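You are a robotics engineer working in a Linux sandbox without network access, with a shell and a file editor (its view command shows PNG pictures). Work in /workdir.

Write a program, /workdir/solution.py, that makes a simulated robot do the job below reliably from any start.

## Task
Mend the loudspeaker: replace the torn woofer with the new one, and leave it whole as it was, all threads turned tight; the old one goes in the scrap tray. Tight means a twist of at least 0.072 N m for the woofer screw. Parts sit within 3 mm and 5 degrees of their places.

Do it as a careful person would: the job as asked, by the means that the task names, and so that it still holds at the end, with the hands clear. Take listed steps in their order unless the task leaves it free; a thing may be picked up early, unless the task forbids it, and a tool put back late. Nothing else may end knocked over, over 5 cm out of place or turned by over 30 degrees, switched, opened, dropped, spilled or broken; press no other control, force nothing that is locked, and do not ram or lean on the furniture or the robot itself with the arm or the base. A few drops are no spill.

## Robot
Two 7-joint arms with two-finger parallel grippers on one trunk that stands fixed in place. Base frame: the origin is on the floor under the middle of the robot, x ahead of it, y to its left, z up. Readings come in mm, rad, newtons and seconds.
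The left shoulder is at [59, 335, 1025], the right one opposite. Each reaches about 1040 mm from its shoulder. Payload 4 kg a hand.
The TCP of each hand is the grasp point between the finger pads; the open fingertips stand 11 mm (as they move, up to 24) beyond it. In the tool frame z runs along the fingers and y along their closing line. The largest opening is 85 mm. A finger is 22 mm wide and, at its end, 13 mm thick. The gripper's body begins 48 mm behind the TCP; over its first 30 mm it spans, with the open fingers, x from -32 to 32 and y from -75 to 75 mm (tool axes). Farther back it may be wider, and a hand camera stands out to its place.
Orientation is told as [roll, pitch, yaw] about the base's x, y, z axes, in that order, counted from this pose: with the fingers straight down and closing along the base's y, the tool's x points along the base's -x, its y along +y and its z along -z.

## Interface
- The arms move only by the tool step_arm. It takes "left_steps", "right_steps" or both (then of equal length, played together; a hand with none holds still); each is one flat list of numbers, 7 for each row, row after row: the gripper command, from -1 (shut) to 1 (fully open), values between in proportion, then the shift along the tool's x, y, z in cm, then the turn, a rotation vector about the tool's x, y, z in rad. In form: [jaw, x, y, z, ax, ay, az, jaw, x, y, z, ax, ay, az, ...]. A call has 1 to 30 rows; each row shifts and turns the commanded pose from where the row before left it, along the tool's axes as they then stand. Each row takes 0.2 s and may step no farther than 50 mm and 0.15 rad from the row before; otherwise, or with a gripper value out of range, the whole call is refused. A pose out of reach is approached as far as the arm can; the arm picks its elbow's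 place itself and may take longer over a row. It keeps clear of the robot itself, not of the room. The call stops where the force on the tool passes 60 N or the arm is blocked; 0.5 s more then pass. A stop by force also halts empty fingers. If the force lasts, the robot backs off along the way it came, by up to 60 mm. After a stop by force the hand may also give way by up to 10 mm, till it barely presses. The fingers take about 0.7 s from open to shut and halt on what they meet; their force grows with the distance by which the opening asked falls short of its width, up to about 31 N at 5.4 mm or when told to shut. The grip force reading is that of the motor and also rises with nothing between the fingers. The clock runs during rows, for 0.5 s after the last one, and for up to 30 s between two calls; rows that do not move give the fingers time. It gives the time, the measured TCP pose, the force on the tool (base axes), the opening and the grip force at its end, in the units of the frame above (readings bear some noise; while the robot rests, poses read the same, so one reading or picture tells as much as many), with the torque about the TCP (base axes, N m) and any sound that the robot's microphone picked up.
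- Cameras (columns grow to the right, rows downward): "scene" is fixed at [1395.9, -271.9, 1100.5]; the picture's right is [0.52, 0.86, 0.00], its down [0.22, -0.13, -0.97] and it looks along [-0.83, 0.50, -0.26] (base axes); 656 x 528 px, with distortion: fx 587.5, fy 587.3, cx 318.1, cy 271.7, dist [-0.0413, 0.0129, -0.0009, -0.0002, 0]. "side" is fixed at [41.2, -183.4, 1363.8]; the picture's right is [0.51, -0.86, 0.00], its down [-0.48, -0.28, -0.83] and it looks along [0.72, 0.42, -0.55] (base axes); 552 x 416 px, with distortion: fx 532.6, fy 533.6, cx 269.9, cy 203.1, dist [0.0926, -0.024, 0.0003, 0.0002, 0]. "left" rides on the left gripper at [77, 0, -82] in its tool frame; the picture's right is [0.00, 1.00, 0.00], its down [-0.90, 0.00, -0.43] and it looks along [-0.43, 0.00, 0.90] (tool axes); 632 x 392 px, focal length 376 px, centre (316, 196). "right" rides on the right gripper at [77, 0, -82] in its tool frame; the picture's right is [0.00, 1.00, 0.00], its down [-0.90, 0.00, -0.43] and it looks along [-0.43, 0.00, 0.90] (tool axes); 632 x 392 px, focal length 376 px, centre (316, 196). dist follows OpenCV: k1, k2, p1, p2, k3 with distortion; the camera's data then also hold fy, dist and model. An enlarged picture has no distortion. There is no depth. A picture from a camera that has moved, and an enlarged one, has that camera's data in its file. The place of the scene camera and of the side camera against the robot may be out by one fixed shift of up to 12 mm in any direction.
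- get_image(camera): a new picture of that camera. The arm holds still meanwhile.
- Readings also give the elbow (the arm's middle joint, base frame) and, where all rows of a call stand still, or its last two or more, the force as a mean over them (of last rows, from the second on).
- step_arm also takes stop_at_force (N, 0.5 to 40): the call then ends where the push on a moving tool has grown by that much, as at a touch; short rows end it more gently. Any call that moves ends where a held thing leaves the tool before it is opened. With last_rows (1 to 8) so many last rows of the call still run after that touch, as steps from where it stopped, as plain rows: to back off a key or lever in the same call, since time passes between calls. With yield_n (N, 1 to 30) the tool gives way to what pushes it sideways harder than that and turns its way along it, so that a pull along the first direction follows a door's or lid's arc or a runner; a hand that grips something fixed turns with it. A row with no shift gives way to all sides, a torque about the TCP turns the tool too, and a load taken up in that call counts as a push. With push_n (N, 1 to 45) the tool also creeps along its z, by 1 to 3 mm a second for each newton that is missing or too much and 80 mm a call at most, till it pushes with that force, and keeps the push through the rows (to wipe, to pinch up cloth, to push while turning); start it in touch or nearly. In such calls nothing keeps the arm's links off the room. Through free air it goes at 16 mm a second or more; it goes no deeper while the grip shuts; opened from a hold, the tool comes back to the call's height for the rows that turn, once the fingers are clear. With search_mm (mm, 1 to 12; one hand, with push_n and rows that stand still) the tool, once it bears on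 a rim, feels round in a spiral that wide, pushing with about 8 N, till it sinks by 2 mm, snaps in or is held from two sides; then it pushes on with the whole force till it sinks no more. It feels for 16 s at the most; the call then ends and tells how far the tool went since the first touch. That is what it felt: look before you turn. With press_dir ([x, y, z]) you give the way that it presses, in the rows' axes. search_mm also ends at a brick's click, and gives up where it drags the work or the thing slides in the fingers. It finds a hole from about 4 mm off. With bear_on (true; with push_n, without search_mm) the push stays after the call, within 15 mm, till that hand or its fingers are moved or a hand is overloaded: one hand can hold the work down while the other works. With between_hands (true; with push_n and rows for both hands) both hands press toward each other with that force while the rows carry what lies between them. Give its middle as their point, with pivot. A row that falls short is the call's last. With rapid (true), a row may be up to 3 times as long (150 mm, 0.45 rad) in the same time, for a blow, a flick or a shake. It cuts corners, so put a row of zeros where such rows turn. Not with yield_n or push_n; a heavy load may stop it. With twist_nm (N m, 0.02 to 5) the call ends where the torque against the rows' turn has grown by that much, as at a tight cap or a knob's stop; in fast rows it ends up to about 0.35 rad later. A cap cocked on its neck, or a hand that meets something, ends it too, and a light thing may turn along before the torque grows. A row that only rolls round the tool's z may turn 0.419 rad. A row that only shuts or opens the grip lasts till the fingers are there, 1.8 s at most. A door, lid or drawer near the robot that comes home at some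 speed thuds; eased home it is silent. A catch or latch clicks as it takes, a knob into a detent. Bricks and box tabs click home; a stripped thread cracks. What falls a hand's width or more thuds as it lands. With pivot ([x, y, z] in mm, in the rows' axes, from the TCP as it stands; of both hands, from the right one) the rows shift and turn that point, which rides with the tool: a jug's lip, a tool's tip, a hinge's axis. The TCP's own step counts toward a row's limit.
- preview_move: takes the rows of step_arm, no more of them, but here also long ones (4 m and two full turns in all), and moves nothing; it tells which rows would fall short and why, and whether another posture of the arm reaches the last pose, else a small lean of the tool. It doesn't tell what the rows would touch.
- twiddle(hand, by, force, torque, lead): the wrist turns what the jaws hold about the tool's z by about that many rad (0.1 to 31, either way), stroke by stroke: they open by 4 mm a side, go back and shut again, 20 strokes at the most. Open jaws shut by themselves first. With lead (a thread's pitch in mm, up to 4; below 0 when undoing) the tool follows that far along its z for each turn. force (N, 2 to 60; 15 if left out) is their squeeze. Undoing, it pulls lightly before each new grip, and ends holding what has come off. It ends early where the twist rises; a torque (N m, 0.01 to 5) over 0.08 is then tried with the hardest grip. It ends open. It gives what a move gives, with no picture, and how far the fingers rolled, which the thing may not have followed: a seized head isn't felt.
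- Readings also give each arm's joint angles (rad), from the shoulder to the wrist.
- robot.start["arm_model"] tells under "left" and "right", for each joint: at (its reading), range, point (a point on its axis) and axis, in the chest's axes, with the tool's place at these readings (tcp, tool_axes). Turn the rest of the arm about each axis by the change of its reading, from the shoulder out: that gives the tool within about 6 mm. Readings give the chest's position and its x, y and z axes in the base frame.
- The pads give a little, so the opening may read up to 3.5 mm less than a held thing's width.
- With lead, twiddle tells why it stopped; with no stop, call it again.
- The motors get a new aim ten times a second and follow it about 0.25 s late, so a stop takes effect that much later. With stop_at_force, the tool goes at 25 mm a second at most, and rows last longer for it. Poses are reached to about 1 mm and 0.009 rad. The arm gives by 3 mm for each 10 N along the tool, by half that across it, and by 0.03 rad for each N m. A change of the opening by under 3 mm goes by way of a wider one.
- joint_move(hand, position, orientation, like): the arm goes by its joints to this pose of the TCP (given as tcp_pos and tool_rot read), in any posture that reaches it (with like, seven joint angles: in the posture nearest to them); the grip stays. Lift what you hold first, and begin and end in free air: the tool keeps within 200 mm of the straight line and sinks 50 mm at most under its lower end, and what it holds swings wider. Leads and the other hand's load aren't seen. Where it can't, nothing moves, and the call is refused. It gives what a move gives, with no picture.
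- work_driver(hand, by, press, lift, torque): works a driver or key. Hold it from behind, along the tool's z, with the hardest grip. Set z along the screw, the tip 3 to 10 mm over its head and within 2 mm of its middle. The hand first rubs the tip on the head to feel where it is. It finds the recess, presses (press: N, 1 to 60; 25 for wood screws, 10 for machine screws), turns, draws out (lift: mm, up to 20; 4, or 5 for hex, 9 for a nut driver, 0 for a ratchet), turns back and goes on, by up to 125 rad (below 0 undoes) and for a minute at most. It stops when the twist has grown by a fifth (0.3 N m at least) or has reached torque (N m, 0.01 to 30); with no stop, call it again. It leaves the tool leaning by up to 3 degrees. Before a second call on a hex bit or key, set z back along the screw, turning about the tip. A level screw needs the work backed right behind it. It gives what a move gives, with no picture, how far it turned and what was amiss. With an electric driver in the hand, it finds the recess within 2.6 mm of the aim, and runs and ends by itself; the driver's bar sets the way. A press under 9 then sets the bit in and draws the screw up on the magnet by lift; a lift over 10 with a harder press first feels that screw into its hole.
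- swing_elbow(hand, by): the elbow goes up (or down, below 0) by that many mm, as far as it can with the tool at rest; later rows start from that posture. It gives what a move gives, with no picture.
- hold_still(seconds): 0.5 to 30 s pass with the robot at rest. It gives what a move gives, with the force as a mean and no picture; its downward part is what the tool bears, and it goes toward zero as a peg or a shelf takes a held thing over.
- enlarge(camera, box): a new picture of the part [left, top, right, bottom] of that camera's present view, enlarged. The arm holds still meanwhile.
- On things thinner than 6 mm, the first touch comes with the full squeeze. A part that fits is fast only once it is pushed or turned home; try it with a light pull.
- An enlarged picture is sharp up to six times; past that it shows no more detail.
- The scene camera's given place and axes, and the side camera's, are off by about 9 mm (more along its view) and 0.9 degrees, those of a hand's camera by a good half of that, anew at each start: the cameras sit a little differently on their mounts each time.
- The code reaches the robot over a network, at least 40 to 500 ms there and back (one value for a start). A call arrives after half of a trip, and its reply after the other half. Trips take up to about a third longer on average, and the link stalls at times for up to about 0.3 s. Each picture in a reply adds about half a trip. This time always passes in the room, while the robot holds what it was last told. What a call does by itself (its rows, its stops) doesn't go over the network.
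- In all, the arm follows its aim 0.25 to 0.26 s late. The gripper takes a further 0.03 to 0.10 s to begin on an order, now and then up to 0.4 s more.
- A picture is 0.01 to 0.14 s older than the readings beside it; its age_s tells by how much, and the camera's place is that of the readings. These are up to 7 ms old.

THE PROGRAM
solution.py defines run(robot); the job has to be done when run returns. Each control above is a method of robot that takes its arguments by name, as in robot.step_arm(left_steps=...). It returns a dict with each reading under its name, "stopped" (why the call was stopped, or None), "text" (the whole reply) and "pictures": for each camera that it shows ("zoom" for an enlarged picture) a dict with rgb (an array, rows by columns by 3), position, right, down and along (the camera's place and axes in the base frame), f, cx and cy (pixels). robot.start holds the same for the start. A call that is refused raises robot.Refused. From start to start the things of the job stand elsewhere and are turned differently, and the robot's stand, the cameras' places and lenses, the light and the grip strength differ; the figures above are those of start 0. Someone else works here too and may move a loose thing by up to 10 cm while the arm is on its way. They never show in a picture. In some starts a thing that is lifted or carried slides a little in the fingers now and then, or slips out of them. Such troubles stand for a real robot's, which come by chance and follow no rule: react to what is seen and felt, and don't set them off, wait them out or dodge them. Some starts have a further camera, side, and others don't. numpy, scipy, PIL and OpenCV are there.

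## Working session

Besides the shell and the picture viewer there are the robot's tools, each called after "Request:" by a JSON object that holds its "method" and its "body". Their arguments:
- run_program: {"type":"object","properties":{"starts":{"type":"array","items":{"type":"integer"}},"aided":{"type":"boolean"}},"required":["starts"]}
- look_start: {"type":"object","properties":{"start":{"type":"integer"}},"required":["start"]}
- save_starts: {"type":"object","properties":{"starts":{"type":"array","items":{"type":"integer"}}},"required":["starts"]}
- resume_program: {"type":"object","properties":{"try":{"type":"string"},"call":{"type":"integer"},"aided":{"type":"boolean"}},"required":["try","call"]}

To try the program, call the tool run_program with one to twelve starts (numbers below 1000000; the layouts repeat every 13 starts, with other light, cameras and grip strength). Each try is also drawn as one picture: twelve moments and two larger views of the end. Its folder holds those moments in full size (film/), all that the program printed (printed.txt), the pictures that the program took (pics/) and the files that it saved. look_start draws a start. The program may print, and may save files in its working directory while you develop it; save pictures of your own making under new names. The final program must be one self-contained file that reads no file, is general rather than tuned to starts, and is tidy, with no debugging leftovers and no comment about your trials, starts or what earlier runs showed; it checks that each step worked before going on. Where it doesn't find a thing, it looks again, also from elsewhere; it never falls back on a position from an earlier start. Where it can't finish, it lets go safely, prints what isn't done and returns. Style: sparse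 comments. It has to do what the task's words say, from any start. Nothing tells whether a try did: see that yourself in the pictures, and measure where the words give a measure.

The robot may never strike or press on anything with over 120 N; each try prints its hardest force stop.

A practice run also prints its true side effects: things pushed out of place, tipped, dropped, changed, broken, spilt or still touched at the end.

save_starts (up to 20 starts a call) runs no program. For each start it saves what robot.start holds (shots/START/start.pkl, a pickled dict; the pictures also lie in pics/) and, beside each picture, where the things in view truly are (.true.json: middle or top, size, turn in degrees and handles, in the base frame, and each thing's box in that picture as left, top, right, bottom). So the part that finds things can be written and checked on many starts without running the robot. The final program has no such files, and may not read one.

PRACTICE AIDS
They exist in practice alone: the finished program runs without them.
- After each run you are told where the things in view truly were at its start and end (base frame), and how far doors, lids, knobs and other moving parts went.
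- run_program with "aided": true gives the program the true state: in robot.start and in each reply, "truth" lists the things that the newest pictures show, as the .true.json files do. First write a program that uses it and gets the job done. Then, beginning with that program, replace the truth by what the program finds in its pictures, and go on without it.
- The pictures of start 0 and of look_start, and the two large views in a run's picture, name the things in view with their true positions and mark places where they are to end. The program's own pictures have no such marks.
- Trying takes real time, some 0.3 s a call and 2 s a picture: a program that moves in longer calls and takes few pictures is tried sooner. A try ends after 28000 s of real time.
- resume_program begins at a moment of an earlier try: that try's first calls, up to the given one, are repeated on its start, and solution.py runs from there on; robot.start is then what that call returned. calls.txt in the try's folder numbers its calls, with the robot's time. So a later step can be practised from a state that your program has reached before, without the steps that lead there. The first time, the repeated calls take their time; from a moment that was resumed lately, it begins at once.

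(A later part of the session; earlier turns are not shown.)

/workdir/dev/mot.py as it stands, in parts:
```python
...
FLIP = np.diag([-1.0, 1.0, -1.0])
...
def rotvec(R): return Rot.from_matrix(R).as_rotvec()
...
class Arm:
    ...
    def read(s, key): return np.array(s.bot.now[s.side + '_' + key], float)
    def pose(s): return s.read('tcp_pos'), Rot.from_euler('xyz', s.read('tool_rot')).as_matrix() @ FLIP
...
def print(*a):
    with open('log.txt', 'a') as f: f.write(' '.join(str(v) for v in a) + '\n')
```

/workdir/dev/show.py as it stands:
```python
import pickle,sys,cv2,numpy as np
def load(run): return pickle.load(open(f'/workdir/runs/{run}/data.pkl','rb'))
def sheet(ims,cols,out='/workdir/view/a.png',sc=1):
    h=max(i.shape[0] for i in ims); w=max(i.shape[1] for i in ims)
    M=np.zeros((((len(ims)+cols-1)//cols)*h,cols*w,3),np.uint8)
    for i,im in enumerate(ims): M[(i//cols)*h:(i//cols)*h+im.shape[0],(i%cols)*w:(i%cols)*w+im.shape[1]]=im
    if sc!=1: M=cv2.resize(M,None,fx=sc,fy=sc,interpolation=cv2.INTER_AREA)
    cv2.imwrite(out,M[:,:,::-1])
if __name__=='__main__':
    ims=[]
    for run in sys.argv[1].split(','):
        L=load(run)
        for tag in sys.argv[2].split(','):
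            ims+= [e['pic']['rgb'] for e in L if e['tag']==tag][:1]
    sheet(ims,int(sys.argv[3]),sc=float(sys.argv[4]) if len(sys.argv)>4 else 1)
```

View /workdir/view/a.png

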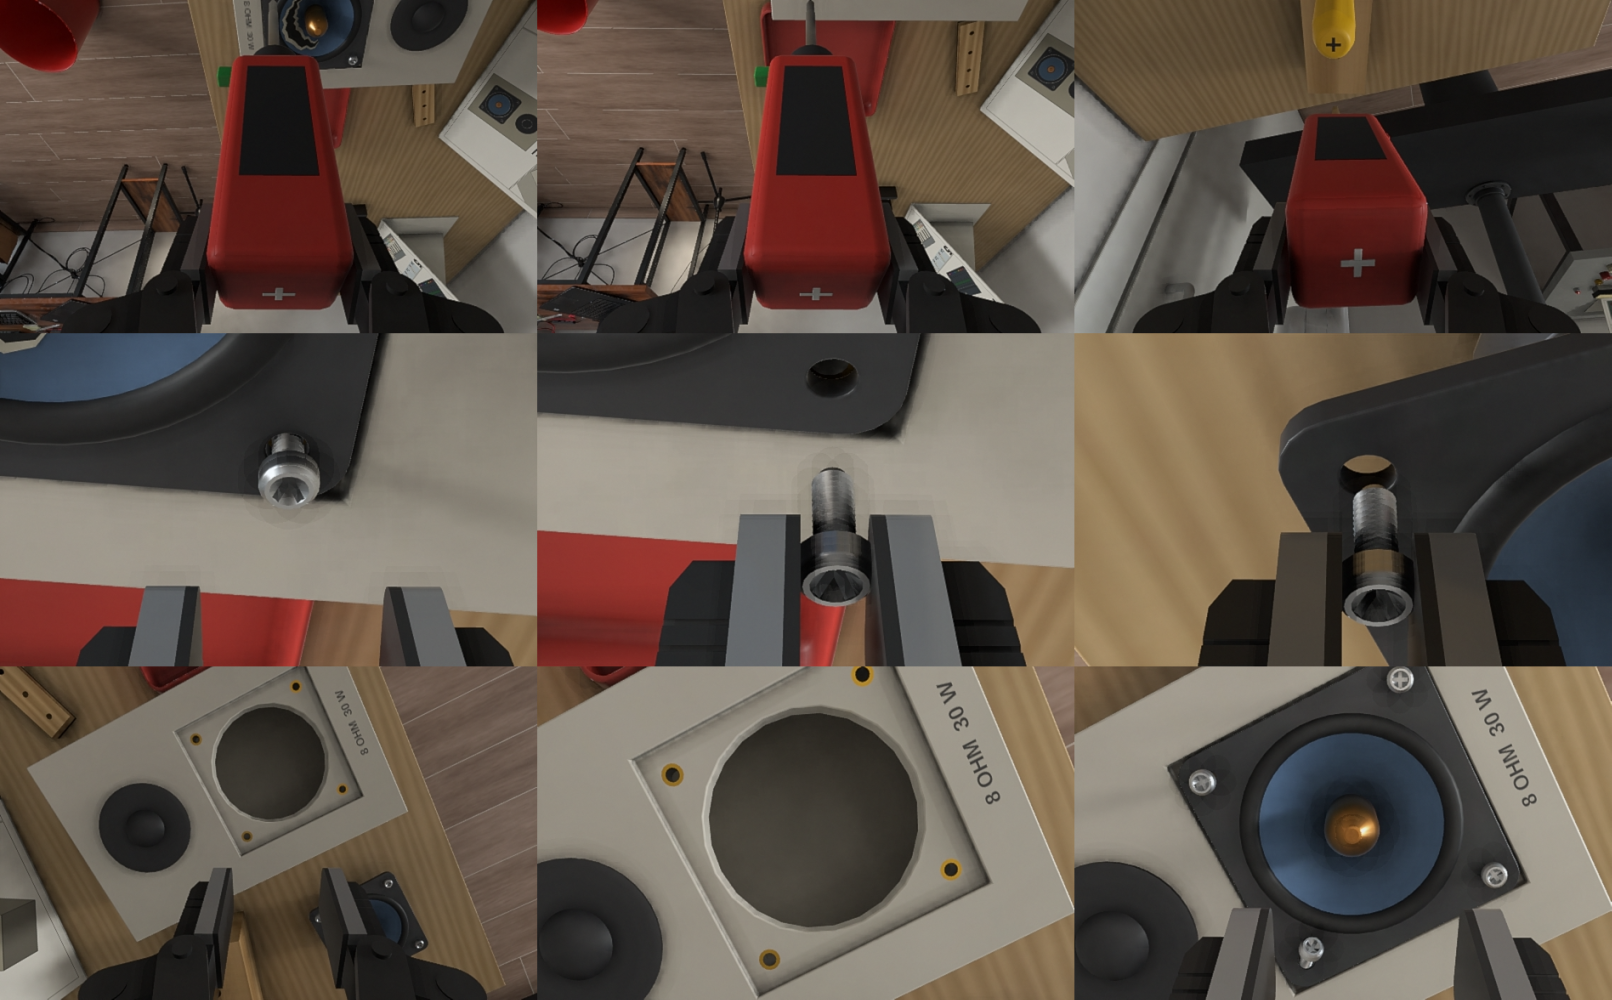

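```bash
cd /workdir && python - <<'EOF'
import sys; sys.path.insert(0,'dev')
from show import *
from mot import *
import builtins; print=builtins.print
L=load('016_start13')
for e in L[:4]+L[31:34]:
    p=e['pic']; r=e['read']
    print(e['tag'],{k:(np.round(v,6).tolist() if k!='rgb' else v.shape) for k,v in p.items() if not isinstance(v,str)})
    R=Rot.from_euler('xyz',r['left_tool_rot']).as_matrix()@FLIP
    C=np.array([p['right'],p['down'],p['along']]).T
    print('   ',r['left_tcp_pos'],r['left_tool_rot'],(R.T@(np.array(p['position'])-r['left_tcp_pos'])).round(2),(1000*rotvec(CAMAX.T@R.T@C)).round(1))
print(L[31]['truth'])
EOF
```

```text
over0 {'position': [322.1, 123.0, 1281.6], 'right': [-0.0979, 0.9952, -0.0054], 'down': [0.8992, 0.0908, 0.428], 'along': [0.4265, 0.0371, -0.9037], 'f': 376.0, 'cx': 316.0, 'cy': 196.0, 'age_s': 0.079, 'rgb': (392, 632, 3)}
    [398.5, 129.3, 1199.9] [-0.003, 0.002, 0.098] [ 76.81   0.96 -81.55] [ 0.7 -2.1 -1.1]
cal0 {'position': [380.0, 276.9, 1241.2], 'right': [-0.2584, 0.966, -0.0022], 'down': [0.8713, 0.234, 0.4313], 'along': [0.4172, 0.1095, -0.9021], 'f': 1503.9, 'cx': 316.0, 'cy': 624.0, 'age_s': 0.069, 'rgb': (392, 632, 3)}
    [454.9, 296.5, 1159.4] [-0.002, 0.0, 0.262] [ 77.42   0.31 -81.8 ] [-0.9 -0.5  0.5]
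cal1 {'position': [344.1, 267.4, 1117.7], 'right': [-0.2601, 0.9655, -0.001], 'down': [0.7335, 0.1983, 0.6501], 'along': [0.6279, 0.1683, -0.7598], 'f': 957.0, 'cx': 318.5, 'cy': 392.0, 'age_s': 0.069, 'rgb': (392, 632, 3)}
    [436.6, 292.0, 1058.8] [0.0, -0.264, 0.262] [ 77.03   0.2  -81.84] [ 1.3 -0.  -1.5]
cal2 {'position': [486.4, 219.2, 1142.8], 'right': [-0.2608, 0.9654, 0.0027], 'down': [0.9609, 0.2593, 0.097], 'along': [0.093, 0.0278, -0.9953], 'f': 969.6, 'cx': -149.5, 'cy': 505.5, 'age_s': 0.072, 'rgb': (392, 632, 3)}
    [529.7, 230.7, 1039.9] [0.003, 0.349, 0.265] [ 77.29   0.49 -81.38] [-1.1 -0.2  0.1]
pregrasp {'position': [527.1, 275.0, 1067.0], 'right': [-0.1392, -0.9903, -0.0029], 'down': [-0.6451, 0.0884, 0.7589], 'along': [-0.7513, 0.1076, -0.6511], 'f': 376.0, 'cx': 316.0, 'cy': 196.0, 'age_s': 0.063, 'rgb': (392, 632, 3)}
    [425.1, 288.9, 1023.8] [-0.003, -0.417, 3.004] [ 76.62  -0.47 -81.19] [ 0.3 -0.8  0.4]
grip {'position': [528.1, 274.7, 995.9], 'right': [-0.1383, -0.9904, 0.004], 'down': [-0.6453, 0.0931, 0.7583], 'along': [-0.7514, 0.1022, -0.6519], 'f': 376.0, 'cx': 316.0, 'cy': 196.0, 'age_s': 0.079, 'rgb': (392, 632, 3)}
    [426.1, 288.6, 952.3] [0.003, -0.415, 3.0] [ 76.62  -0.39 -81.41] [-0.6  2.1 -0.2]
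lift {'position': [527.8, 275.6, 1080.8], 'right': [-0.1386, -0.9904, 0.0038], 'down': [-0.6452, 0.0932, 0.7582], 'along': [-0.7513, 0.1026, -0.652], 'f': 376.0, 'cx': 316.0, 'cy': 196.0, 'age_s': 0.086, 'rgb': (392, 632, 3)}
    [425.4, 289.6, 1037.1] [0.003, -0.417, 3.0] [ 76.8   -0.35 -81.82] [ 1.4  1.7 -0.1]
[{'name': 'spare loudspeaker', 'centre': [666.0, 184.0, 806.0], 'size': [150.0, 230.0, 133.0], 'yaw': 2.0, 'tilt': 0, 'foot_top_z': [740.0, 873.0]}, {'name': 'new woofer', 'centre': [463.0, 97.0, 773.0], 'size': [98.0, 98.0, 67.0], 'yaw': -100.0, 'tilt': 0, 'foot_top_z': [740.0, 807.0]}, {'name': 'woofer screw', 'centre': [630.0, 104.0, 867.0], 'size': [9.0, 9.0, 16.0], 'yaw': 2.0, 'tilt': 0, 'foot_top_z': [859.0, 875.0]}, {'name': 'woofer screw', 'centre': [627.0, 182.0, 867.0], 'size': [9.0, 9.0, 16.0], 'yaw': 2.0, 'tilt': 0, 'foot_top_z': [859.0, 875.0]}, {'name': 'woofer screw', 'centre': [708.0, 106.0, 867.0], 'size': [9.0, 9.0, 16.0], 'yaw': 2.0, 'tilt': 0, 'foot_top_z': [859.0, 875.0]}, {'name': 'woofer screw', 'centre': [705.0, 184.0, 867.0], 'size': [9.0, 9.0, 16.0], 'yaw': 2.0, 'tilt': 0, 'foot_top_z': [859.0, 875.0]}, {'name': 'torn woofer', 'centre': [667.0, 144.0, 853.0], 'size': [98.0, 98.0, 67.0], 'yaw': 2.0, 'tilt': 0, 'foot_top_z': [820.0, 887.0]}, {'name': 'scrap tray', 'top': [885.0, 125.0, 744.0], 'size': [164.0, 164.0], 'yaw': 0.0}, {'name': 'electric cross screwdriver', 'centre': [426.0, 289.0, 899.0], 'size': [42.0, 42.0, 134.0], 'yaw': -8.0, 'tilt': 0, 'foot_top_z': [832.0, 966.0]}, {'name': 'way bar (green end pushed in: it drives in; red: o', 'centre': [427.0, 293.0, 848.0], 'moves': 'slides', 'axis': [-0.13, -0.99, 0.01], 'now': -5.0, 'shut_open': [-5.0, 5.0]}, {'name': 'cross screwdriver', 'centre': [509.0, 276.0, 841.0], 'size': [32.0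, 28.0, 190.0], 'yaw': -8.0, 'tilt': 1, 'foot_top_z': [746.0, 936.0]}, {'name': 'electric cross screwdriver shaft', 'centre': [426.0, 288.0, 795.0], 'moves': 'turns', 'axis': [0.0, 0.01, 1.0], 'pivot': [426.0, 287.0, 746.0], 'now': -0.0, 'shut_open': [0.0, 360.0]}, {'name': 'tool block', 'centre': [468.0, 282.0, 775.0], 'size': [190.0, 70.0, 70.0], 'yaw': -8.0, 'tilt': 0, 'foot_top_z': [740.0, 810.0]}, {'name': 'leaflet', 'centre': [777.0, 476.0, 873.0], 'size': [420.0, 193.0, 265.0], 'yaw': 5.0, 'tilt': 0, 'foot_top_z': [740.0, 1005.0]}]
```

```bash
cd /workdir && python - <<'EOF'
import sys; sys.path.insert(0,'dev')
from show import *
from mot import *
import builtins; print=builtins.print
np.set_printoptions(suppress=True,precision=2,linewidth=200)
for run in ['016_start13','016_start14','016_start15','016_start16','017_start1','017_start12']:
    L=load(run); A=[];B=[];Rs=[]
    for e in L:
        p=e['pic']; r=e['read']
        if e['tag']=='bar': continue
        R=Rot.from_euler('xyz',r['left_tool_rot']).as_matrix()@FLIP
        C=np.array([p['right'],p['down'],p['along']]).T
        A.append(np.array(p['position'])-r['left_tcp_pos']); B.append(1000*rotvec(CAMAX.T@R.T@C)); Rs.append(R)
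    A=np.array(A);B=np.array(B)
    M=np.vstack([np.hstack([R,np.eye(3)]) for R in Rs]); x=np.linalg.lstsq(M,A.ravel(),rcond=None)[0]
    res=(A.ravel()-M@x).reshape(-1,3)
    print(run,x,res.std(0),B.mean(0),B.std(0))
    if run=='017_start1':
        for e,r_,b in list(zip([e for e in L if e['tag']!='bar'],res,B))[:40]: print('   ',e['tag'],r_,b)
EOF
```

```text
016_start13 [ 76.91   0.01 -81.81  -0.4    0.26  -0.23] [0.21 0.23 0.27] [ 0.45  0.08 -0.5 ] [1.14 0.79 0.95]
016_start14 [ 76.86   0.01 -81.52   0.14  -0.31  -0.01] [0.23 0.29 0.25] [-0.02  0.82 -1.19] [1.21 0.81 0.75]
016_start15 [ 76.89  -0.08 -81.67   0.47  -0.33  -0.11] [0.19 0.23 0.29] [-0.25  0.85 -0.47] [1.97 1.12 0.83]
016_start16 [ 76.89   0.05 -81.48   0.18  -0.49   0.07] [0.21 0.15 0.2 ] [ 0.5   0.63 -0.53] [0.92 0.87 2.  ]
017_start1 [ 76.92   0.03 -81.56  -0.35  -0.18  -0.01] [0.2  0.16 0.28] [-0.06 -0.15  0.18] [0.93 0.69 0.65]
    over0 [ 0.15 -0.02  0.35] [-1.26 -0.09  0.58]
    pregrasp [ 0.14 -0.11 -0.2 ] [-0.04  0.2   0.65]
    grip [-0.22 -0.1   0.1 ] [ 0.77 -0.63 -0.22]
    lift [ 0.42  0.   -0.3 ] [-0.22 -0.93 -0.11]
    carry [ 0.42  0.   -0.4 ] [-0.4  -0.85 -0.14]
    over [ 0.17 -0.12  0.39] [-0.57 -0.26 -0.06]
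    over [0.15 0.02 0.11] [-1.01  1.05  0.68]
    over [ 0.08 -0.22  0.1 ] [-0.28  0.21  0.07]
    over [ 0.03 -0.33 -0.11] [-0.81  0.94  0.2 ]
    driven [-0.14  0.1  -0.31] [-0.01 -0.2   0.49]
    stow [-0.04  0.1  -0.41] [-0.16 -0.21  0.53]
    stow [-0.17  0.01 -0.  ] [-0.29 -0.66  0.9 ]
    stowed [-0.17 -0.21  0.08] [ 0.5  -1.82 -1.08]
    over [-0.5  -0.04 -0.2 ] [-0.57  0.21  1.75]
    prescrew [0.14 0.13 0.02] [ 0.37 -0.26  1.46]
    screw [-0.11  0.02 -0.07] [-0.53 -0.64  0.8 ]
    over hole [-0.07  0.02 -0.17] [-1.31 -0.42 -0.1 ]
    in hole [-0.07  0.12 -0.17] [-0.91 -0.17  0.26]
    dropped [0.33 0.18 0.12] [ 0.3  -0.69  0.23]
    prescrew [-0.74 -0.28  0.84] [-1.68  0.82 -0.58]
    screw [ 0.07  0.01 -0.17] [-0.63  0.26  1.17]
    over hole [ 0.09  0.04 -0.38] [ 0.45 -0.28  0.8 ]
    in hole [0.19 0.04 0.02] [ 0.27 -0.46  0.97]
    dropped [ 0.1   0.12 -0.07] [-0.67  0.7   0.67]
    prescrew [0.21 0.29 0.12] [-0.23  0.23  1.85]
    screw [ 0.15 -0.09 -0.17] [ 0.71 -0.12  1.16]
    over hole [ 0.02 -0.23  0.32] [-0.71  1.23  0.1 ]
    in hole [-0.08 -0.33  0.32] [-0.63  1.43  0.01]
    dropped [-0.01  0.22 -0.18] [-0.29  1.06  1.33]
    prescrew [-0.16  0.08  0.22] [-0.02 -0.39  0.88]
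    screw [0.47 0.05 0.14] [-0.32  0.34  0.29]
    over hole [-0.2  -0.32 -0.27] [-1.5   1.19  0.53]
    in hole [0.11 0.06 0.03] [0.67 0.86 0.37]
    dropped [ 0.21 -0.14 -0.37] [-0.06  0.71 -0.48]
    preplug [-0.09 -0.04  0.08] [ 0.06 -0.43 -0.  ]
    plug [-0.02  0.02 -0.13] [ 0.94 -0.93 -0.49]
    lifted [-0.05  0.17 -0.13] [-0.42 -0.72  0.14]
    tray [ 0.11 -0.19  0.13] [ 0.86 -0.95 -1.14]
    scrapped [ 0.28 -0.09  1.09] [3.69 0.24 0.38]
    open [ 0.09  0.01 -0.7 ] [-1.07 -0.83 -0.23]
017_start12 [ 76.97   0.04 -81.31   0.17   0.37   0.26] [0.2  0.22 0.54] [-0.07  0.35 -0.54] [1.27 1.39 0.87]
```

```bash
cd /workdir && python dev/show.py 016_start13,016_start14,016_start15,016_start16,016_start17,016_start18,016_start19,016_start20,016_start21,016_start22,016_start24,017_start12 over0 3 0.85
```

```text
(no output)
```

View /workdir/view/a.png

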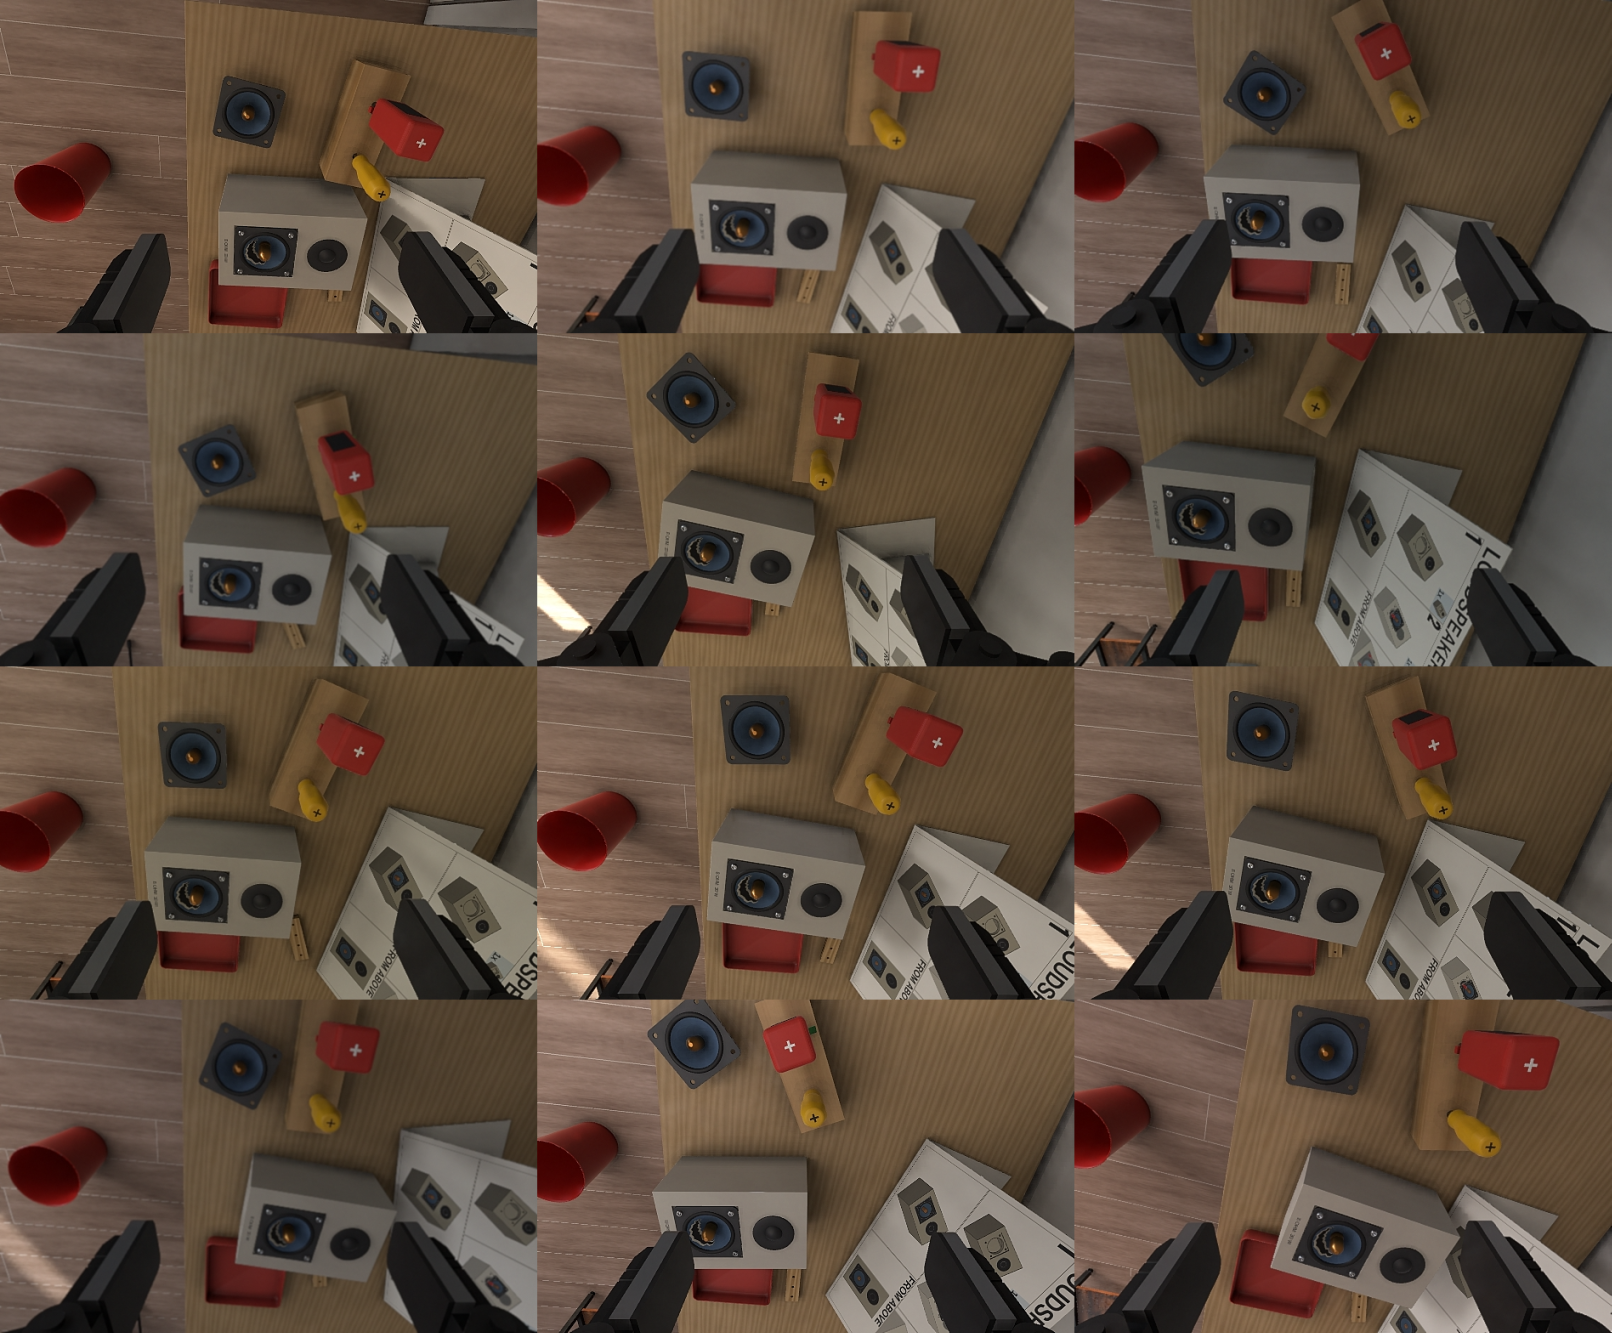

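```bash
mkdir -p /workdir/src && cd /workdir && cat > src/a_geo.py <<'EOF'
"""Replace the loudspeaker's torn woofer, using the left hand and its camera; the right hand flips the driver's bar."""
import cv2
import numpy as np
from scipy.optimize import least_squares
from scipy.spatial.transform import Rotation

X, Y, UP = np.eye(3)
FLIP = np.diag([-1.0, 1.0, -1.0])
SHOULDER = np.array([60.0, 335.0, 1025.0])
DEG = np.pi / 180


class Trouble(Exception):
    pass


def rot(vector):
    return Rotation.from_rotvec(vector).as_matrix()


def rotvec(R):
    return Rotation.from_matrix(R).as_rotvec()


def heading(angle):
    return np.array([np.cos(angle), np.sin(angle), 0.0])


def level(point, z):
    return np.array([point[0], point[1], z], float)


def apart(a, b):
    return np.hypot(a[0] - b[0], a[1] - b[1])


def wrap(angle, period=2 * np.pi):
    return (angle + period / 2) % period - period / 2


def radial(point):
    return np.arctan2(point[1] - SHOULDER[1], point[0] - SHOULDER[0])


def attitude(yaw, lean=0.0, toward=None):
    """Fingers down and turned by yaw, then swung by lean toward a heading (the yaw itself if none)."""
    swing = np.cross(heading(yaw if toward is None else toward), UP)
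    return rot(lean * swing) @ rot(yaw * UP) @ FLIP


def yaw_and_swing(R, lowest):
    axis = np.cross(-UP, R[:, 2])
    size = np.linalg.norm(axis)
    swing = axis / max(size, 1e-9) * np.arctan2(size, -R[2, 2])
    Q = rot(-swing) @ R @ FLIP
    return (np.arctan2(Q[1, 0], Q[0, 0]) - lowest) % (2 * np.pi) + lowest, swing


class Place:
    """Where a level thing stands: a point of it and its turn about the vertical."""

    def __init__(self, origin, yaw, support=0.0):
        self.origin, self.yaw, self.support = np.array(origin, float), yaw, support
        self.R = rot(yaw * UP)

    def at(self, x=0.0, y=0.0, z=0.0):
        return self.origin + self.R @ [x, y, z]


EOF
cat > src/b_vis.py <<'EOF'
# An outline has one row for each edge point: its place, the direction across the edge, the direction
# along it, and the mix of red, green and blue that rises across it.
LIGHT = np.array([1.0, 1.0, 1.0]) / 3
WARM = np.array([1.0, 0.0, -1.0])
RED = np.array([1.0, -1.0, 0.0])


def polygon(corners, rise, step, inset=0.0, normal=UP):
    """Sides of a polygon that runs anticlockwise about normal; rise grows outward."""
    rows = []
    corners = np.array(corners, float)
    for a, b in zip(corners, np.roll(corners, -1, 0)):
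        length = np.linalg.norm(b - a)
        along = (b - a) / length
        count = max(2, round((length - 2 * inset) / step))
        for s in inset + (np.arange(count) + 0.5) / count * (length - 2 * inset):
            rows.append([*(a + s * along), *np.cross(along, normal), *along, *rise])
    return np.array(rows)


def rectangle(width, depth, rise, step, inset=0.0, middle=(0, 0, 0)):
    corners = np.array([[1, 1, 0], [-1, 1, 0], [-1, -1, 0], [1, -1, 0]]) * [width / 2, depth / 2, 0]
    return polygon(corners + middle, rise, step, inset)


def circle(radius, rise, count, middle=(0, 0, 0)):
    turns = np.arange(count) * 2 * np.pi / count
    return np.array([[*(middle + radius * heading(a)), *heading(a), *heading(a + np.pi / 2), *rise] for a in turns])


def plus(reach, half, rise):
    arm = np.array([[reach, -half, 0], [reach, half, 0], [half, half, 0]])
    return polygon(np.vstack([arm @ rot(k * np.pi / 2 * UP).T for k in range(4)]), rise, 0.7, 0.6)


class View:
    """A picture with its camera's place, corrected by the mount's error (a shift and a turn in its own axes)."""

    def __init__(self, picture, mount=np.zeros(6)):
        self.picture = picture
        axes = Rotation.from_matrix(np.array([picture[k] for k in ('right', 'down', 'along')]).T).as_matrix()
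        self.eye = np.array(picture['position']) + axes @ mount[:3]
        self.axes = axes @ rot(mount[3:])
        self.f = picture['f']
        self.centre = np.array([picture['cx'], picture['cy']]) - 0.5
        self.rgb = cv2.GaussianBlur(np.float32(picture['rgb']), (0, 0), 0.8)

    def pixel(self, points):
        v = (points - self.eye) @ self.axes
        return self.centre + self.f * v[..., :2] / np.maximum(v[..., 2:], 1.0)

    def onto(self, pixel, z):
        ray = self.axes @ [*((pixel - self.centre) / self.f), 1.0]
        return self.eye + ray * (z - self.eye[2]) / ray[2]

    def sample(self, pixels):
        pixels = np.float32(np.clip(pixels, -9, 9999))
        return cv2.remap(self.rgb, pixels[..., 0], pixels[..., 1], cv2.INTER_LINEAR, borderValue=(np.nan,) * 3)

    def from_above(self, middle, reach, grain):
        """The level plane through middle as a map: rows run along y, columns along x."""
        steps = np.arange(-round(reach / grain), round(reach / grain) + 1) * grain
        points = middle + steps[None, :, None] * X + steps[:, None, None] * Y
        return self.sample(self.pixel(points)), points

    def edges(self, points, along, across, rise, reach):
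        """For each point, the strongest edge within reach (mm): its pixel, its normal and its contrast."""
        at = self.pixel(points)
        tangent = self.pixel(points + 0.1 * along) - at
        normal = tangent[:, ::-1] * [1, -1] / np.linalg.norm(tangent, axis=1, keepdims=True)
        scale = np.sum((self.pixel(points + 0.1 * across) - at) * normal, 1) * 10
        normal *= np.sign(scale)[:, None]
        half = int(np.clip(2 * reach * np.median(abs(scale)), 4, 120)) + 3
        steps = np.arange(-half, half + 1) / 2
        rgb = self.sample(at[:, None] + steps[None, :, None] * normal[:, None])
        seen = ~np.isnan(rgb).any((1, 2))
        rgb = np.nan_to_num(rgb)
        profile = np.einsum('nmc,nc->nm', rgb, rise)
        slope = profile[:, 4:] - profile[:, :-4]
        rows, best = np.arange(len(at)), slope[:, 1:-1].argmax(1) + 1
        a, b, c = (slope[rows, best + k] for k in (-1, 0, 1))
        offset = steps[best + 2] + np.clip((a - c) / np.minimum(a - 2 * b + c, -1e-6), -1, 1) / 4
        contrast = b / (rgb[rows, best + 2].mean(1) + 15) * (seen & (b >= a) & (b >= c))
        return at + offset[:, None] * normal, normal, contrast, abs(scale)

    def fit(self, outline, pose, guess, reaches, stiffness=0.0):
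        """Adjust the numbers that pose() takes till the outline lies on edges; also gives the share that does."""
        guess = np.array(guess, float)
        numbers = guess
        for reach in reaches:
            origin, R = pose(numbers)
            found, normal, contrast, scale = self.edges(
                origin + outline[:, :3] @ R.T, outline[:, 6:9] @ R.T, outline[:, 3:6] @ R.T, outline[:, 9:], reach)
            weight = np.clip(contrast / 0.08 - 0.5, 0, 1)
            slack = max(0.4, reach * np.median(scale) / 4)

            def misses(numbers):
                origin, R = pose(numbers)
                return np.sum((self.pixel(origin + outline[:, :3] @ R.T) - found) * normal, 1)

            numbers = least_squares(lambda n: np.append(weight * misses(n), (stiffness + 1e-3) * (n - guess)),
                                    numbers, loss='cauchy', f_scale=slack, x_scale='jac', max_nfev=15).x
        return numbers, np.mean((weight > 0.5) * (abs(misses(numbers)) < np.maximum(0.8, 0.4 * scale)))

    def settle(self, outline, place, reaches=(3, 1.5, 1)):
        z = place.origin[2]
        numbers, support = self.fit(outline, lambda n: (level(n, z), rot(n[2] * UP)),
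                                    [*place.origin[:2], place.yaw], reaches)
        return Place(level(numbers, z), numbers[2], support)

    def search(self, outline, middle, reach, yaws, grain):
        """The place within reach of middle, at its height, where the outline fits best."""
        size = int(np.abs(outline[:, :3]).max() * 1.5 / grain) + 2
        rgb, points = self.from_above(middle, reach + size * grain, grain)
        rgb = cv2.GaussianBlur(rgb, (0, 0), 1.0)
        rises, kind = np.unique(outline[:, 9:], axis=0, return_inverse=True)
        fields = []
        for rise in rises:
            slope = np.dstack(np.gradient(rgb @ rise)[::-1])
            slope /= np.linalg.norm(slope, axis=2, keepdims=True) + 0.04 * (rgb.mean(2, keepdims=True) + 15)
            fields.append(np.float32(np.nan_to_num(slope)))
        best = []
        for yaw in yaws:
            R = rot(yaw * UP)
            cells = np.int32(np.round((outline[:, :3] @ R.T)[:, :2] / grain)) + size
            score = 0
            for k, field in enumerate(fields):
                stencil, mine = np.zeros((2 * size + 1, 2 * size + 1, 2), np.float32), kind.ravel() == k
                np.add.at(stencil, (cells[mine, 1], cells[mine, 0]), (outline[mine, 3:6] @ R.T)[:, :2])
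                score = score + cv2.matchTemplate(field, stencil, cv2.TM_CCORR)
            _, top, _, (column, row) = cv2.minMaxLoc(score)
            best.append((top, yaw, points[row + size, column + size]))
        _, yaw, origin = max(best, key=lambda b: b[0])
        return self.settle(outline, Place(origin, yaw), (2 * grain, grain, min(grain, 1.0)))


EOF
cat > dev/v.py <<'EOF'
import sys,pickle,glob,time; sys.path.insert(0,'/workdir/dev')
from show import load,sheet
for f in sorted(glob.glob('/workdir/src/[a-c]_*.py')): exec(open(f).read())
np.set_printoptions(suppress=True,precision=2,linewidth=200)
R16=['016_start%d'%i for i in (13,14,15,16,17,18,19,20,21,22,24)]
def tr(e,name):
    for t in e['truth'] or []:
        if t['name']==name: return t
def toolpose(e,side='left'):
    r=e['read']; return np.array(r[side+'_tcp_pos']),Rotation.from_euler('xyz',r[side+'_tool_rot']).as_matrix()@FLIP
def tags(L,*t): return [e for e in L if e['tag'] in t]
def flat(v,place,reach,grain):
    s=np.arange(-round(reach/grain),round(reach/grain)+1)*grain
    P=place.origin+s[None,:,None]*place.R[:,0]+s[::-1,None,None]*place.R[:,1]
    return np.uint8(np.nan_to_num(v.sample(v.pixel(P))))
def draw(v,outline,origin,R,col=(0,255,0),im=None,k=1):
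    if im is None: im=cv2.resize(np.array(v.picture['rgb']),None,fx=k,fy=k,interpolation=cv2.INTER_CUBIC)
    for p in v.pixel(origin+outline[:,:3]@R.T):
        q=(p+0.5)*k-0.5
        if abs(q).max()<5000: cv2.circle(im,(int(round(q[0]*8)),int(round(q[1]*8))),6,col,-1,cv2.LINE_AA,3)
    return im
EOF
cat > dev/t1.py <<'EOF'
exec(open('/workdir/dev/v.py').read())
L=load('016_start13'); ims=[]
for e in L[1:10]:
    v=View(e['pic']); t=tr(e,'electric cross screwdriver'); top=np.array(t['centre'])+[0,0,67]
    p=v.search(plus(7,1.3,-np.array([0,1.,0])),top,15,np.arange(0,90,10)*DEG,0.5)
    print(p.origin-top,np.degrees(p.yaw),t['yaw'],p.support)
    ims.append(flat(v,p,25,0.125))
sheet(ims,3)
EOF
python dev/t1.py
```

```text
[1.89 5.22 0.  ] 82.66436282539368 -8.0 0.625
[1.18 5.82 0.  ] 82.30768791292518 -8.0 0.6428571428571429
[0.5  4.93 0.  ] 84.43991978142535 -8.0 0.5714285714285714
[-1.07  4.76  0.  ] 82.53915929935819 -8.0 0.6428571428571429
[-4.66  2.05  0.  ] 82.956848369317 -8.0 0.6607142857142857
[-5.12  1.98  0.  ] 82.72615840972732 -8.0 0.6428571428571429
[-2.93 -2.83  0.  ] 82.78433142685547 -8.0 0.6071428571428571
[-0.87 -5.26  0.  ] 82.77298772915381 -8.0 0.6428571428571429
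[-1.86 -4.52  0.  ] 82.41358283053947 -8.0 0.625
```

View /workdir/view/a.png

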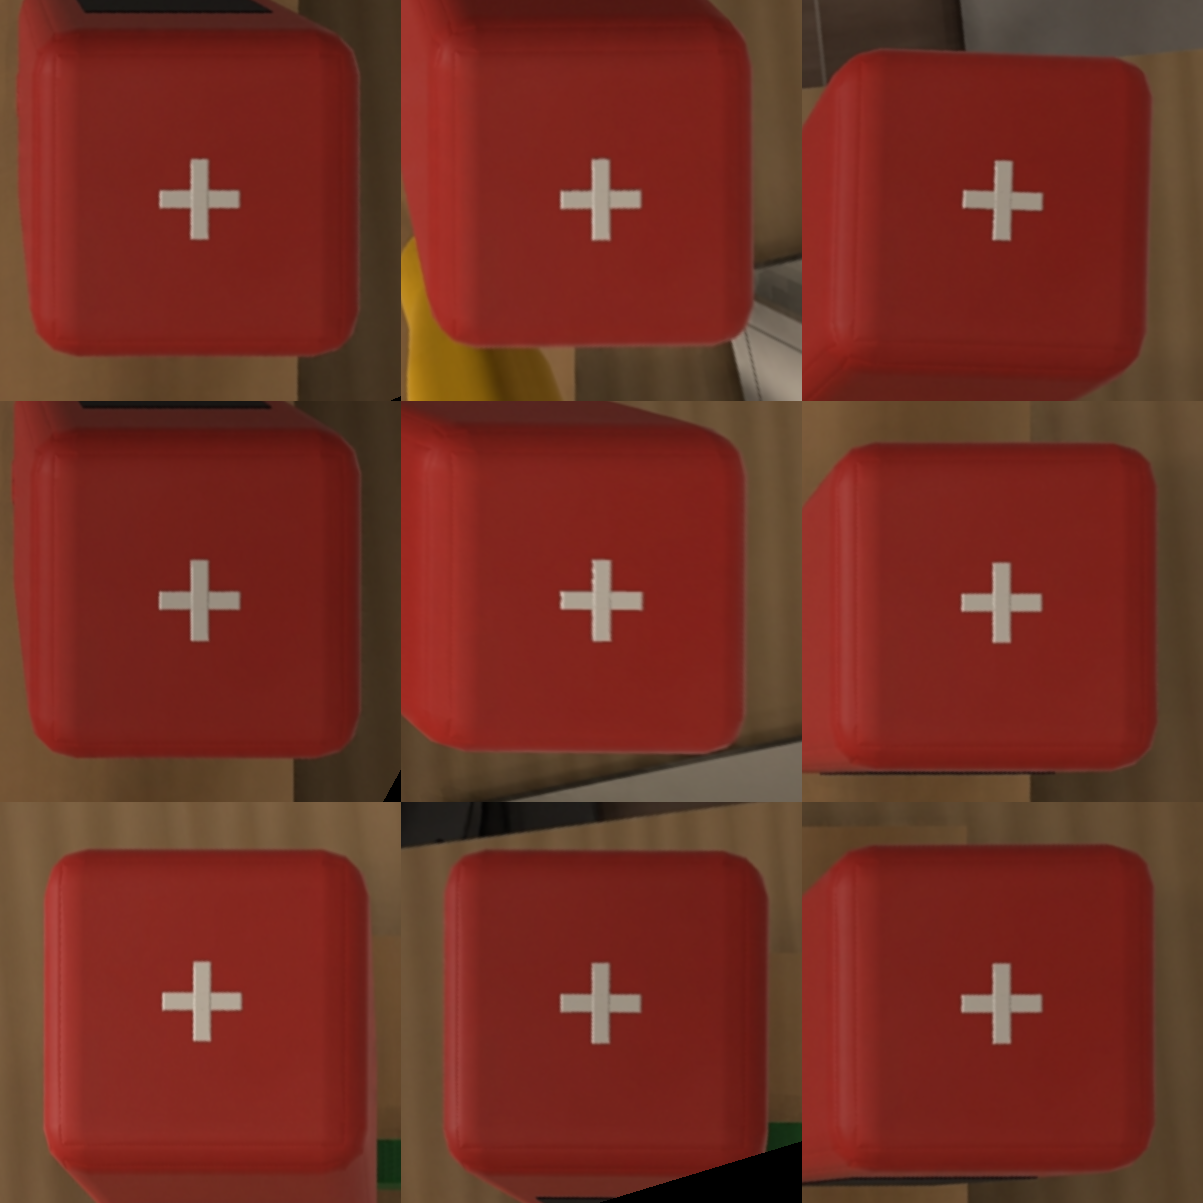

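```bash
cd /workdir && cat > dev/t2.py <<'EOF'
exec(open('/workdir/dev/v.py').read())
CROSS=plus(5,1.12,-Y)
CAMAT=np.array([76.9,0,-81.6]); CAMAX=np.array([[0,1,0],[-0.9026,0,-0.4305],[-0.4305,0,0.9026]]).T
def from_read(e):
    p,R=toolpose(e); C=R@CAMAX; d=dict(e['pic']); d['position']=p+R@CAMAT; d['right'],d['down'],d['along']=C.T; return d
def solve(pics,px,top):
    base=[View(dict(p,rgb=np.zeros((2,2,3)))) for p in pics]
    def res(n):
        out=[]
        for v,u in zip(base,px):
            w=((n[6:9]-v.eye-v.axes@n[:3])@v.axes@rot(n[3:6]))
            out+=list(w[:2]-(u-v.centre)/v.f*w[2])
        return np.r_[np.array(out)/0.15,n[:3]/6,n[3:6]/0.012]
    r=least_squares(res,np.r_[np.zeros(6),top],x_scale='jac'); return r.x,r.fun[:-6]*0.15,np.sqrt(np.diag(np.linalg.inv(r.jac.T@r.jac)))
out={}
for run in R16:
    L=load(run); E=[e for e in L if e['tag'].startswith('cal')]; px=[];sup=[];yw=[]
    for e in E:
        v=View(e['pic']); t=tr(e,'electric cross screwdriver'); top=np.array(t['centre'])+[0,0,67]
        p=v.search(CROSS,top,15,np.arange(0,90,15)*DEG,0.5); px.append(v.pixel(p.origin)); sup.append(p.support)
    for name,pics in (('pic',[e['pic'] for e in E]),('read',[from_read(e) for e in E])):
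        n,r,sd=solve(pics,px,top); print(run,name,'sup %.2f'%min(sup),n[:3],n[3:6]*1000,n[6:]-top,'rms %.3f max %.2f'%(r.std(),abs(r).max()))
        if name=='pic': out[run]=n
print(sd*[1,1,1,1e3,1e3,1e3,1,1,1]); pickle.dump(out,open('/workdir/dev/mounts.pkl','wb'))
EOF
time python dev/t2.py
```

```text
016_start13 pic sup 1.00 [-6.45 -0.67 -0.23] [6.8  6.11 5.98] [0.19 0.13 0.28] rms 0.124 max 0.30
016_start13 read sup 1.00 [-6.43 -0.63 -0.24] [6.94 5.98 5.74] [ 0.56 -0.14  0.41] rms 0.090 max 0.24
016_start14 pic sup 1.00 [-4.45  0.66  2.39] [ 2.54  4.15 -0.21] [-0.2   0.1   0.36] rms 0.087 max 0.17
016_start14 read sup 1.00 [-4.32  1.03  2.48] [ 4.29  4.17 -1.32] [-0.03  0.57  0.2 ] rms 0.112 max 0.30
016_start15 pic sup 1.00 [-0.57  2.61 -2.76] [ 3.88  0.55 -7.71] [-0.32 -0.24  0.1 ] rms 0.075 max 0.14
016_start15 read sup 1.00 [-0.76  2.79 -2.71] [ 4.71  1.27 -8.32] [-0.32  0.07  0.22] rms 0.108 max 0.21
016_start16 pic sup 1.00 [1.63 2.75 3.64] [-4.49  0.65 -5.41] [ 0.56  0.31 -0.42] rms 0.104 max 0.20
016_start16 read sup 1.00 [1.84 3.36 3.2 ] [-2.12  0.36 -6.94] [0.36 0.76 0.18] rms 0.131 max 0.24
016_start17 pic sup 1.00 [ 4.67  0.53 -8.92] [-0.84  0.59  5.66] [ 0.53 -0.07  0.33] rms 0.112 max 0.23
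016_start17 read sup 1.00 [ 4.89  0.39 -8.74] [-0.92 -0.61  5.28] [0.38 0.28 0.32] rms 0.153 max 0.35
016_start18 pic sup 1.00 [-5.37 -3.37 -2.99] [0.89 6.78 3.64] [0.71 0.52 0.15] rms 0.073 max 0.13
016_start18 read sup 1.00 [-6.15 -3.   -2.94] [ 2.74 10.35  4.13] [0.66 0.83 0.1 ] rms 0.203 max 0.56
016_start19 pic sup 1.00 [-2.81 -1.25  4.12] [-4.8   4.25  6.16] [-0.06  1.33  0.37] rms 0.079 max 0.17
016_start19 read sup 1.00 [-2.56 -1.78  4.01] [-6.79  2.72  5.64] [0.05 0.66 0.2 ] rms 0.088 max 0.17
016_start20 pic sup 1.00 [-3.07 -3.57 -0.5 ] [-0.46 -1.78 -1.05] [ 0.62 -0.13  0.5 ] rms 0.103 max 0.22
016_start20 read sup 1.00 [-2.83 -4.06 -0.35] [-1.98 -2.61 -2.23] [0.58 0.28 0.19] rms 0.112 max 0.25
016_start21 pic sup 1.00 [-4.39  4.01 10.38] [ 7.3  -5.81 -2.46] [0.46 0.55 0.46] rms 0.090 max 0.16
016_start21 read sup 1.00 [-4.61  3.77 10.69] [ 7.   -5.61 -1.57] [0.16 0.48 0.24] rms 0.137 max 0.30
016_start22 pic sup 1.00 [-2.68  2.38 -0.76] [ 0.34  4.27 -7.66] [-0.72 -0.1   0.17] rms 0.098 max 0.19
016_start22 read sup 1.00 [-2.35  1.96 -0.82] [-0.77  2.54 -6.31] [-0.31  0.48 -0.13] rms 0.107 max 0.25
016_start24 pic sup 1.00 [-3.22 -1.44  1.33] [-4.   12.09 -6.02] [0.13 0.27 0.14] rms 0.133 max 0.30
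016_start24 read sup 1.00 [-3.7  -1.62  1.31] [-4.94 14.22 -6.27] [0.37 0.53 0.33] rms 0.102 max 0.23
[0.24 0.3  0.17 1.2  0.93 0.65 0.06 0.06 0.24]
real	0m3.810s
user	0m3.746s
sys	0m0.252s
```

```bash
cd /workdir && cat >> dev/v.py <<'EOF'
MT=pickle.load(open('/workdir/dev/mounts.pkl','rb'))
def vw(run,e): return View(e['pic'],MT[run][:6]) if run in MT else View(e['pic'])
def tplace(e,name,z):
    t=tr(e,name); return Place(level(t.get('centre',t.get('top')),z),t['yaw']*DEG)
def grid(im,reach,grain,step):
    im=im.copy(); n=round(reach/grain)
    for s in np.arange(-(reach//step)*step,reach+1e-6,step):
        k=int(round(s/grain))+n
        im[k,::6]=(0,255,0); im[::6,k]=(0,255,0)
    return im
EOF
cat > dev/t3.py <<'EOF'
exec(open('/workdir/dev/v.py').read())
ims=[]
for run in ('016_start13','016_start17'):
    L=load(run)
    e=tags(L,'newzoom')[0]; ims.append(grid(flat(vw(run,e),tplace(e,'new woofer',791),55,0.15),55,0.15,10))
    e=tags(L,'spk0')[0]; ims.append(grid(flat(vw(run,e),tplace(e,'torn woofer',871),55,0.15),55,0.15,10))
sheet(ims,2)
EOF
python dev/t3.py
```

```text
(no output)
```

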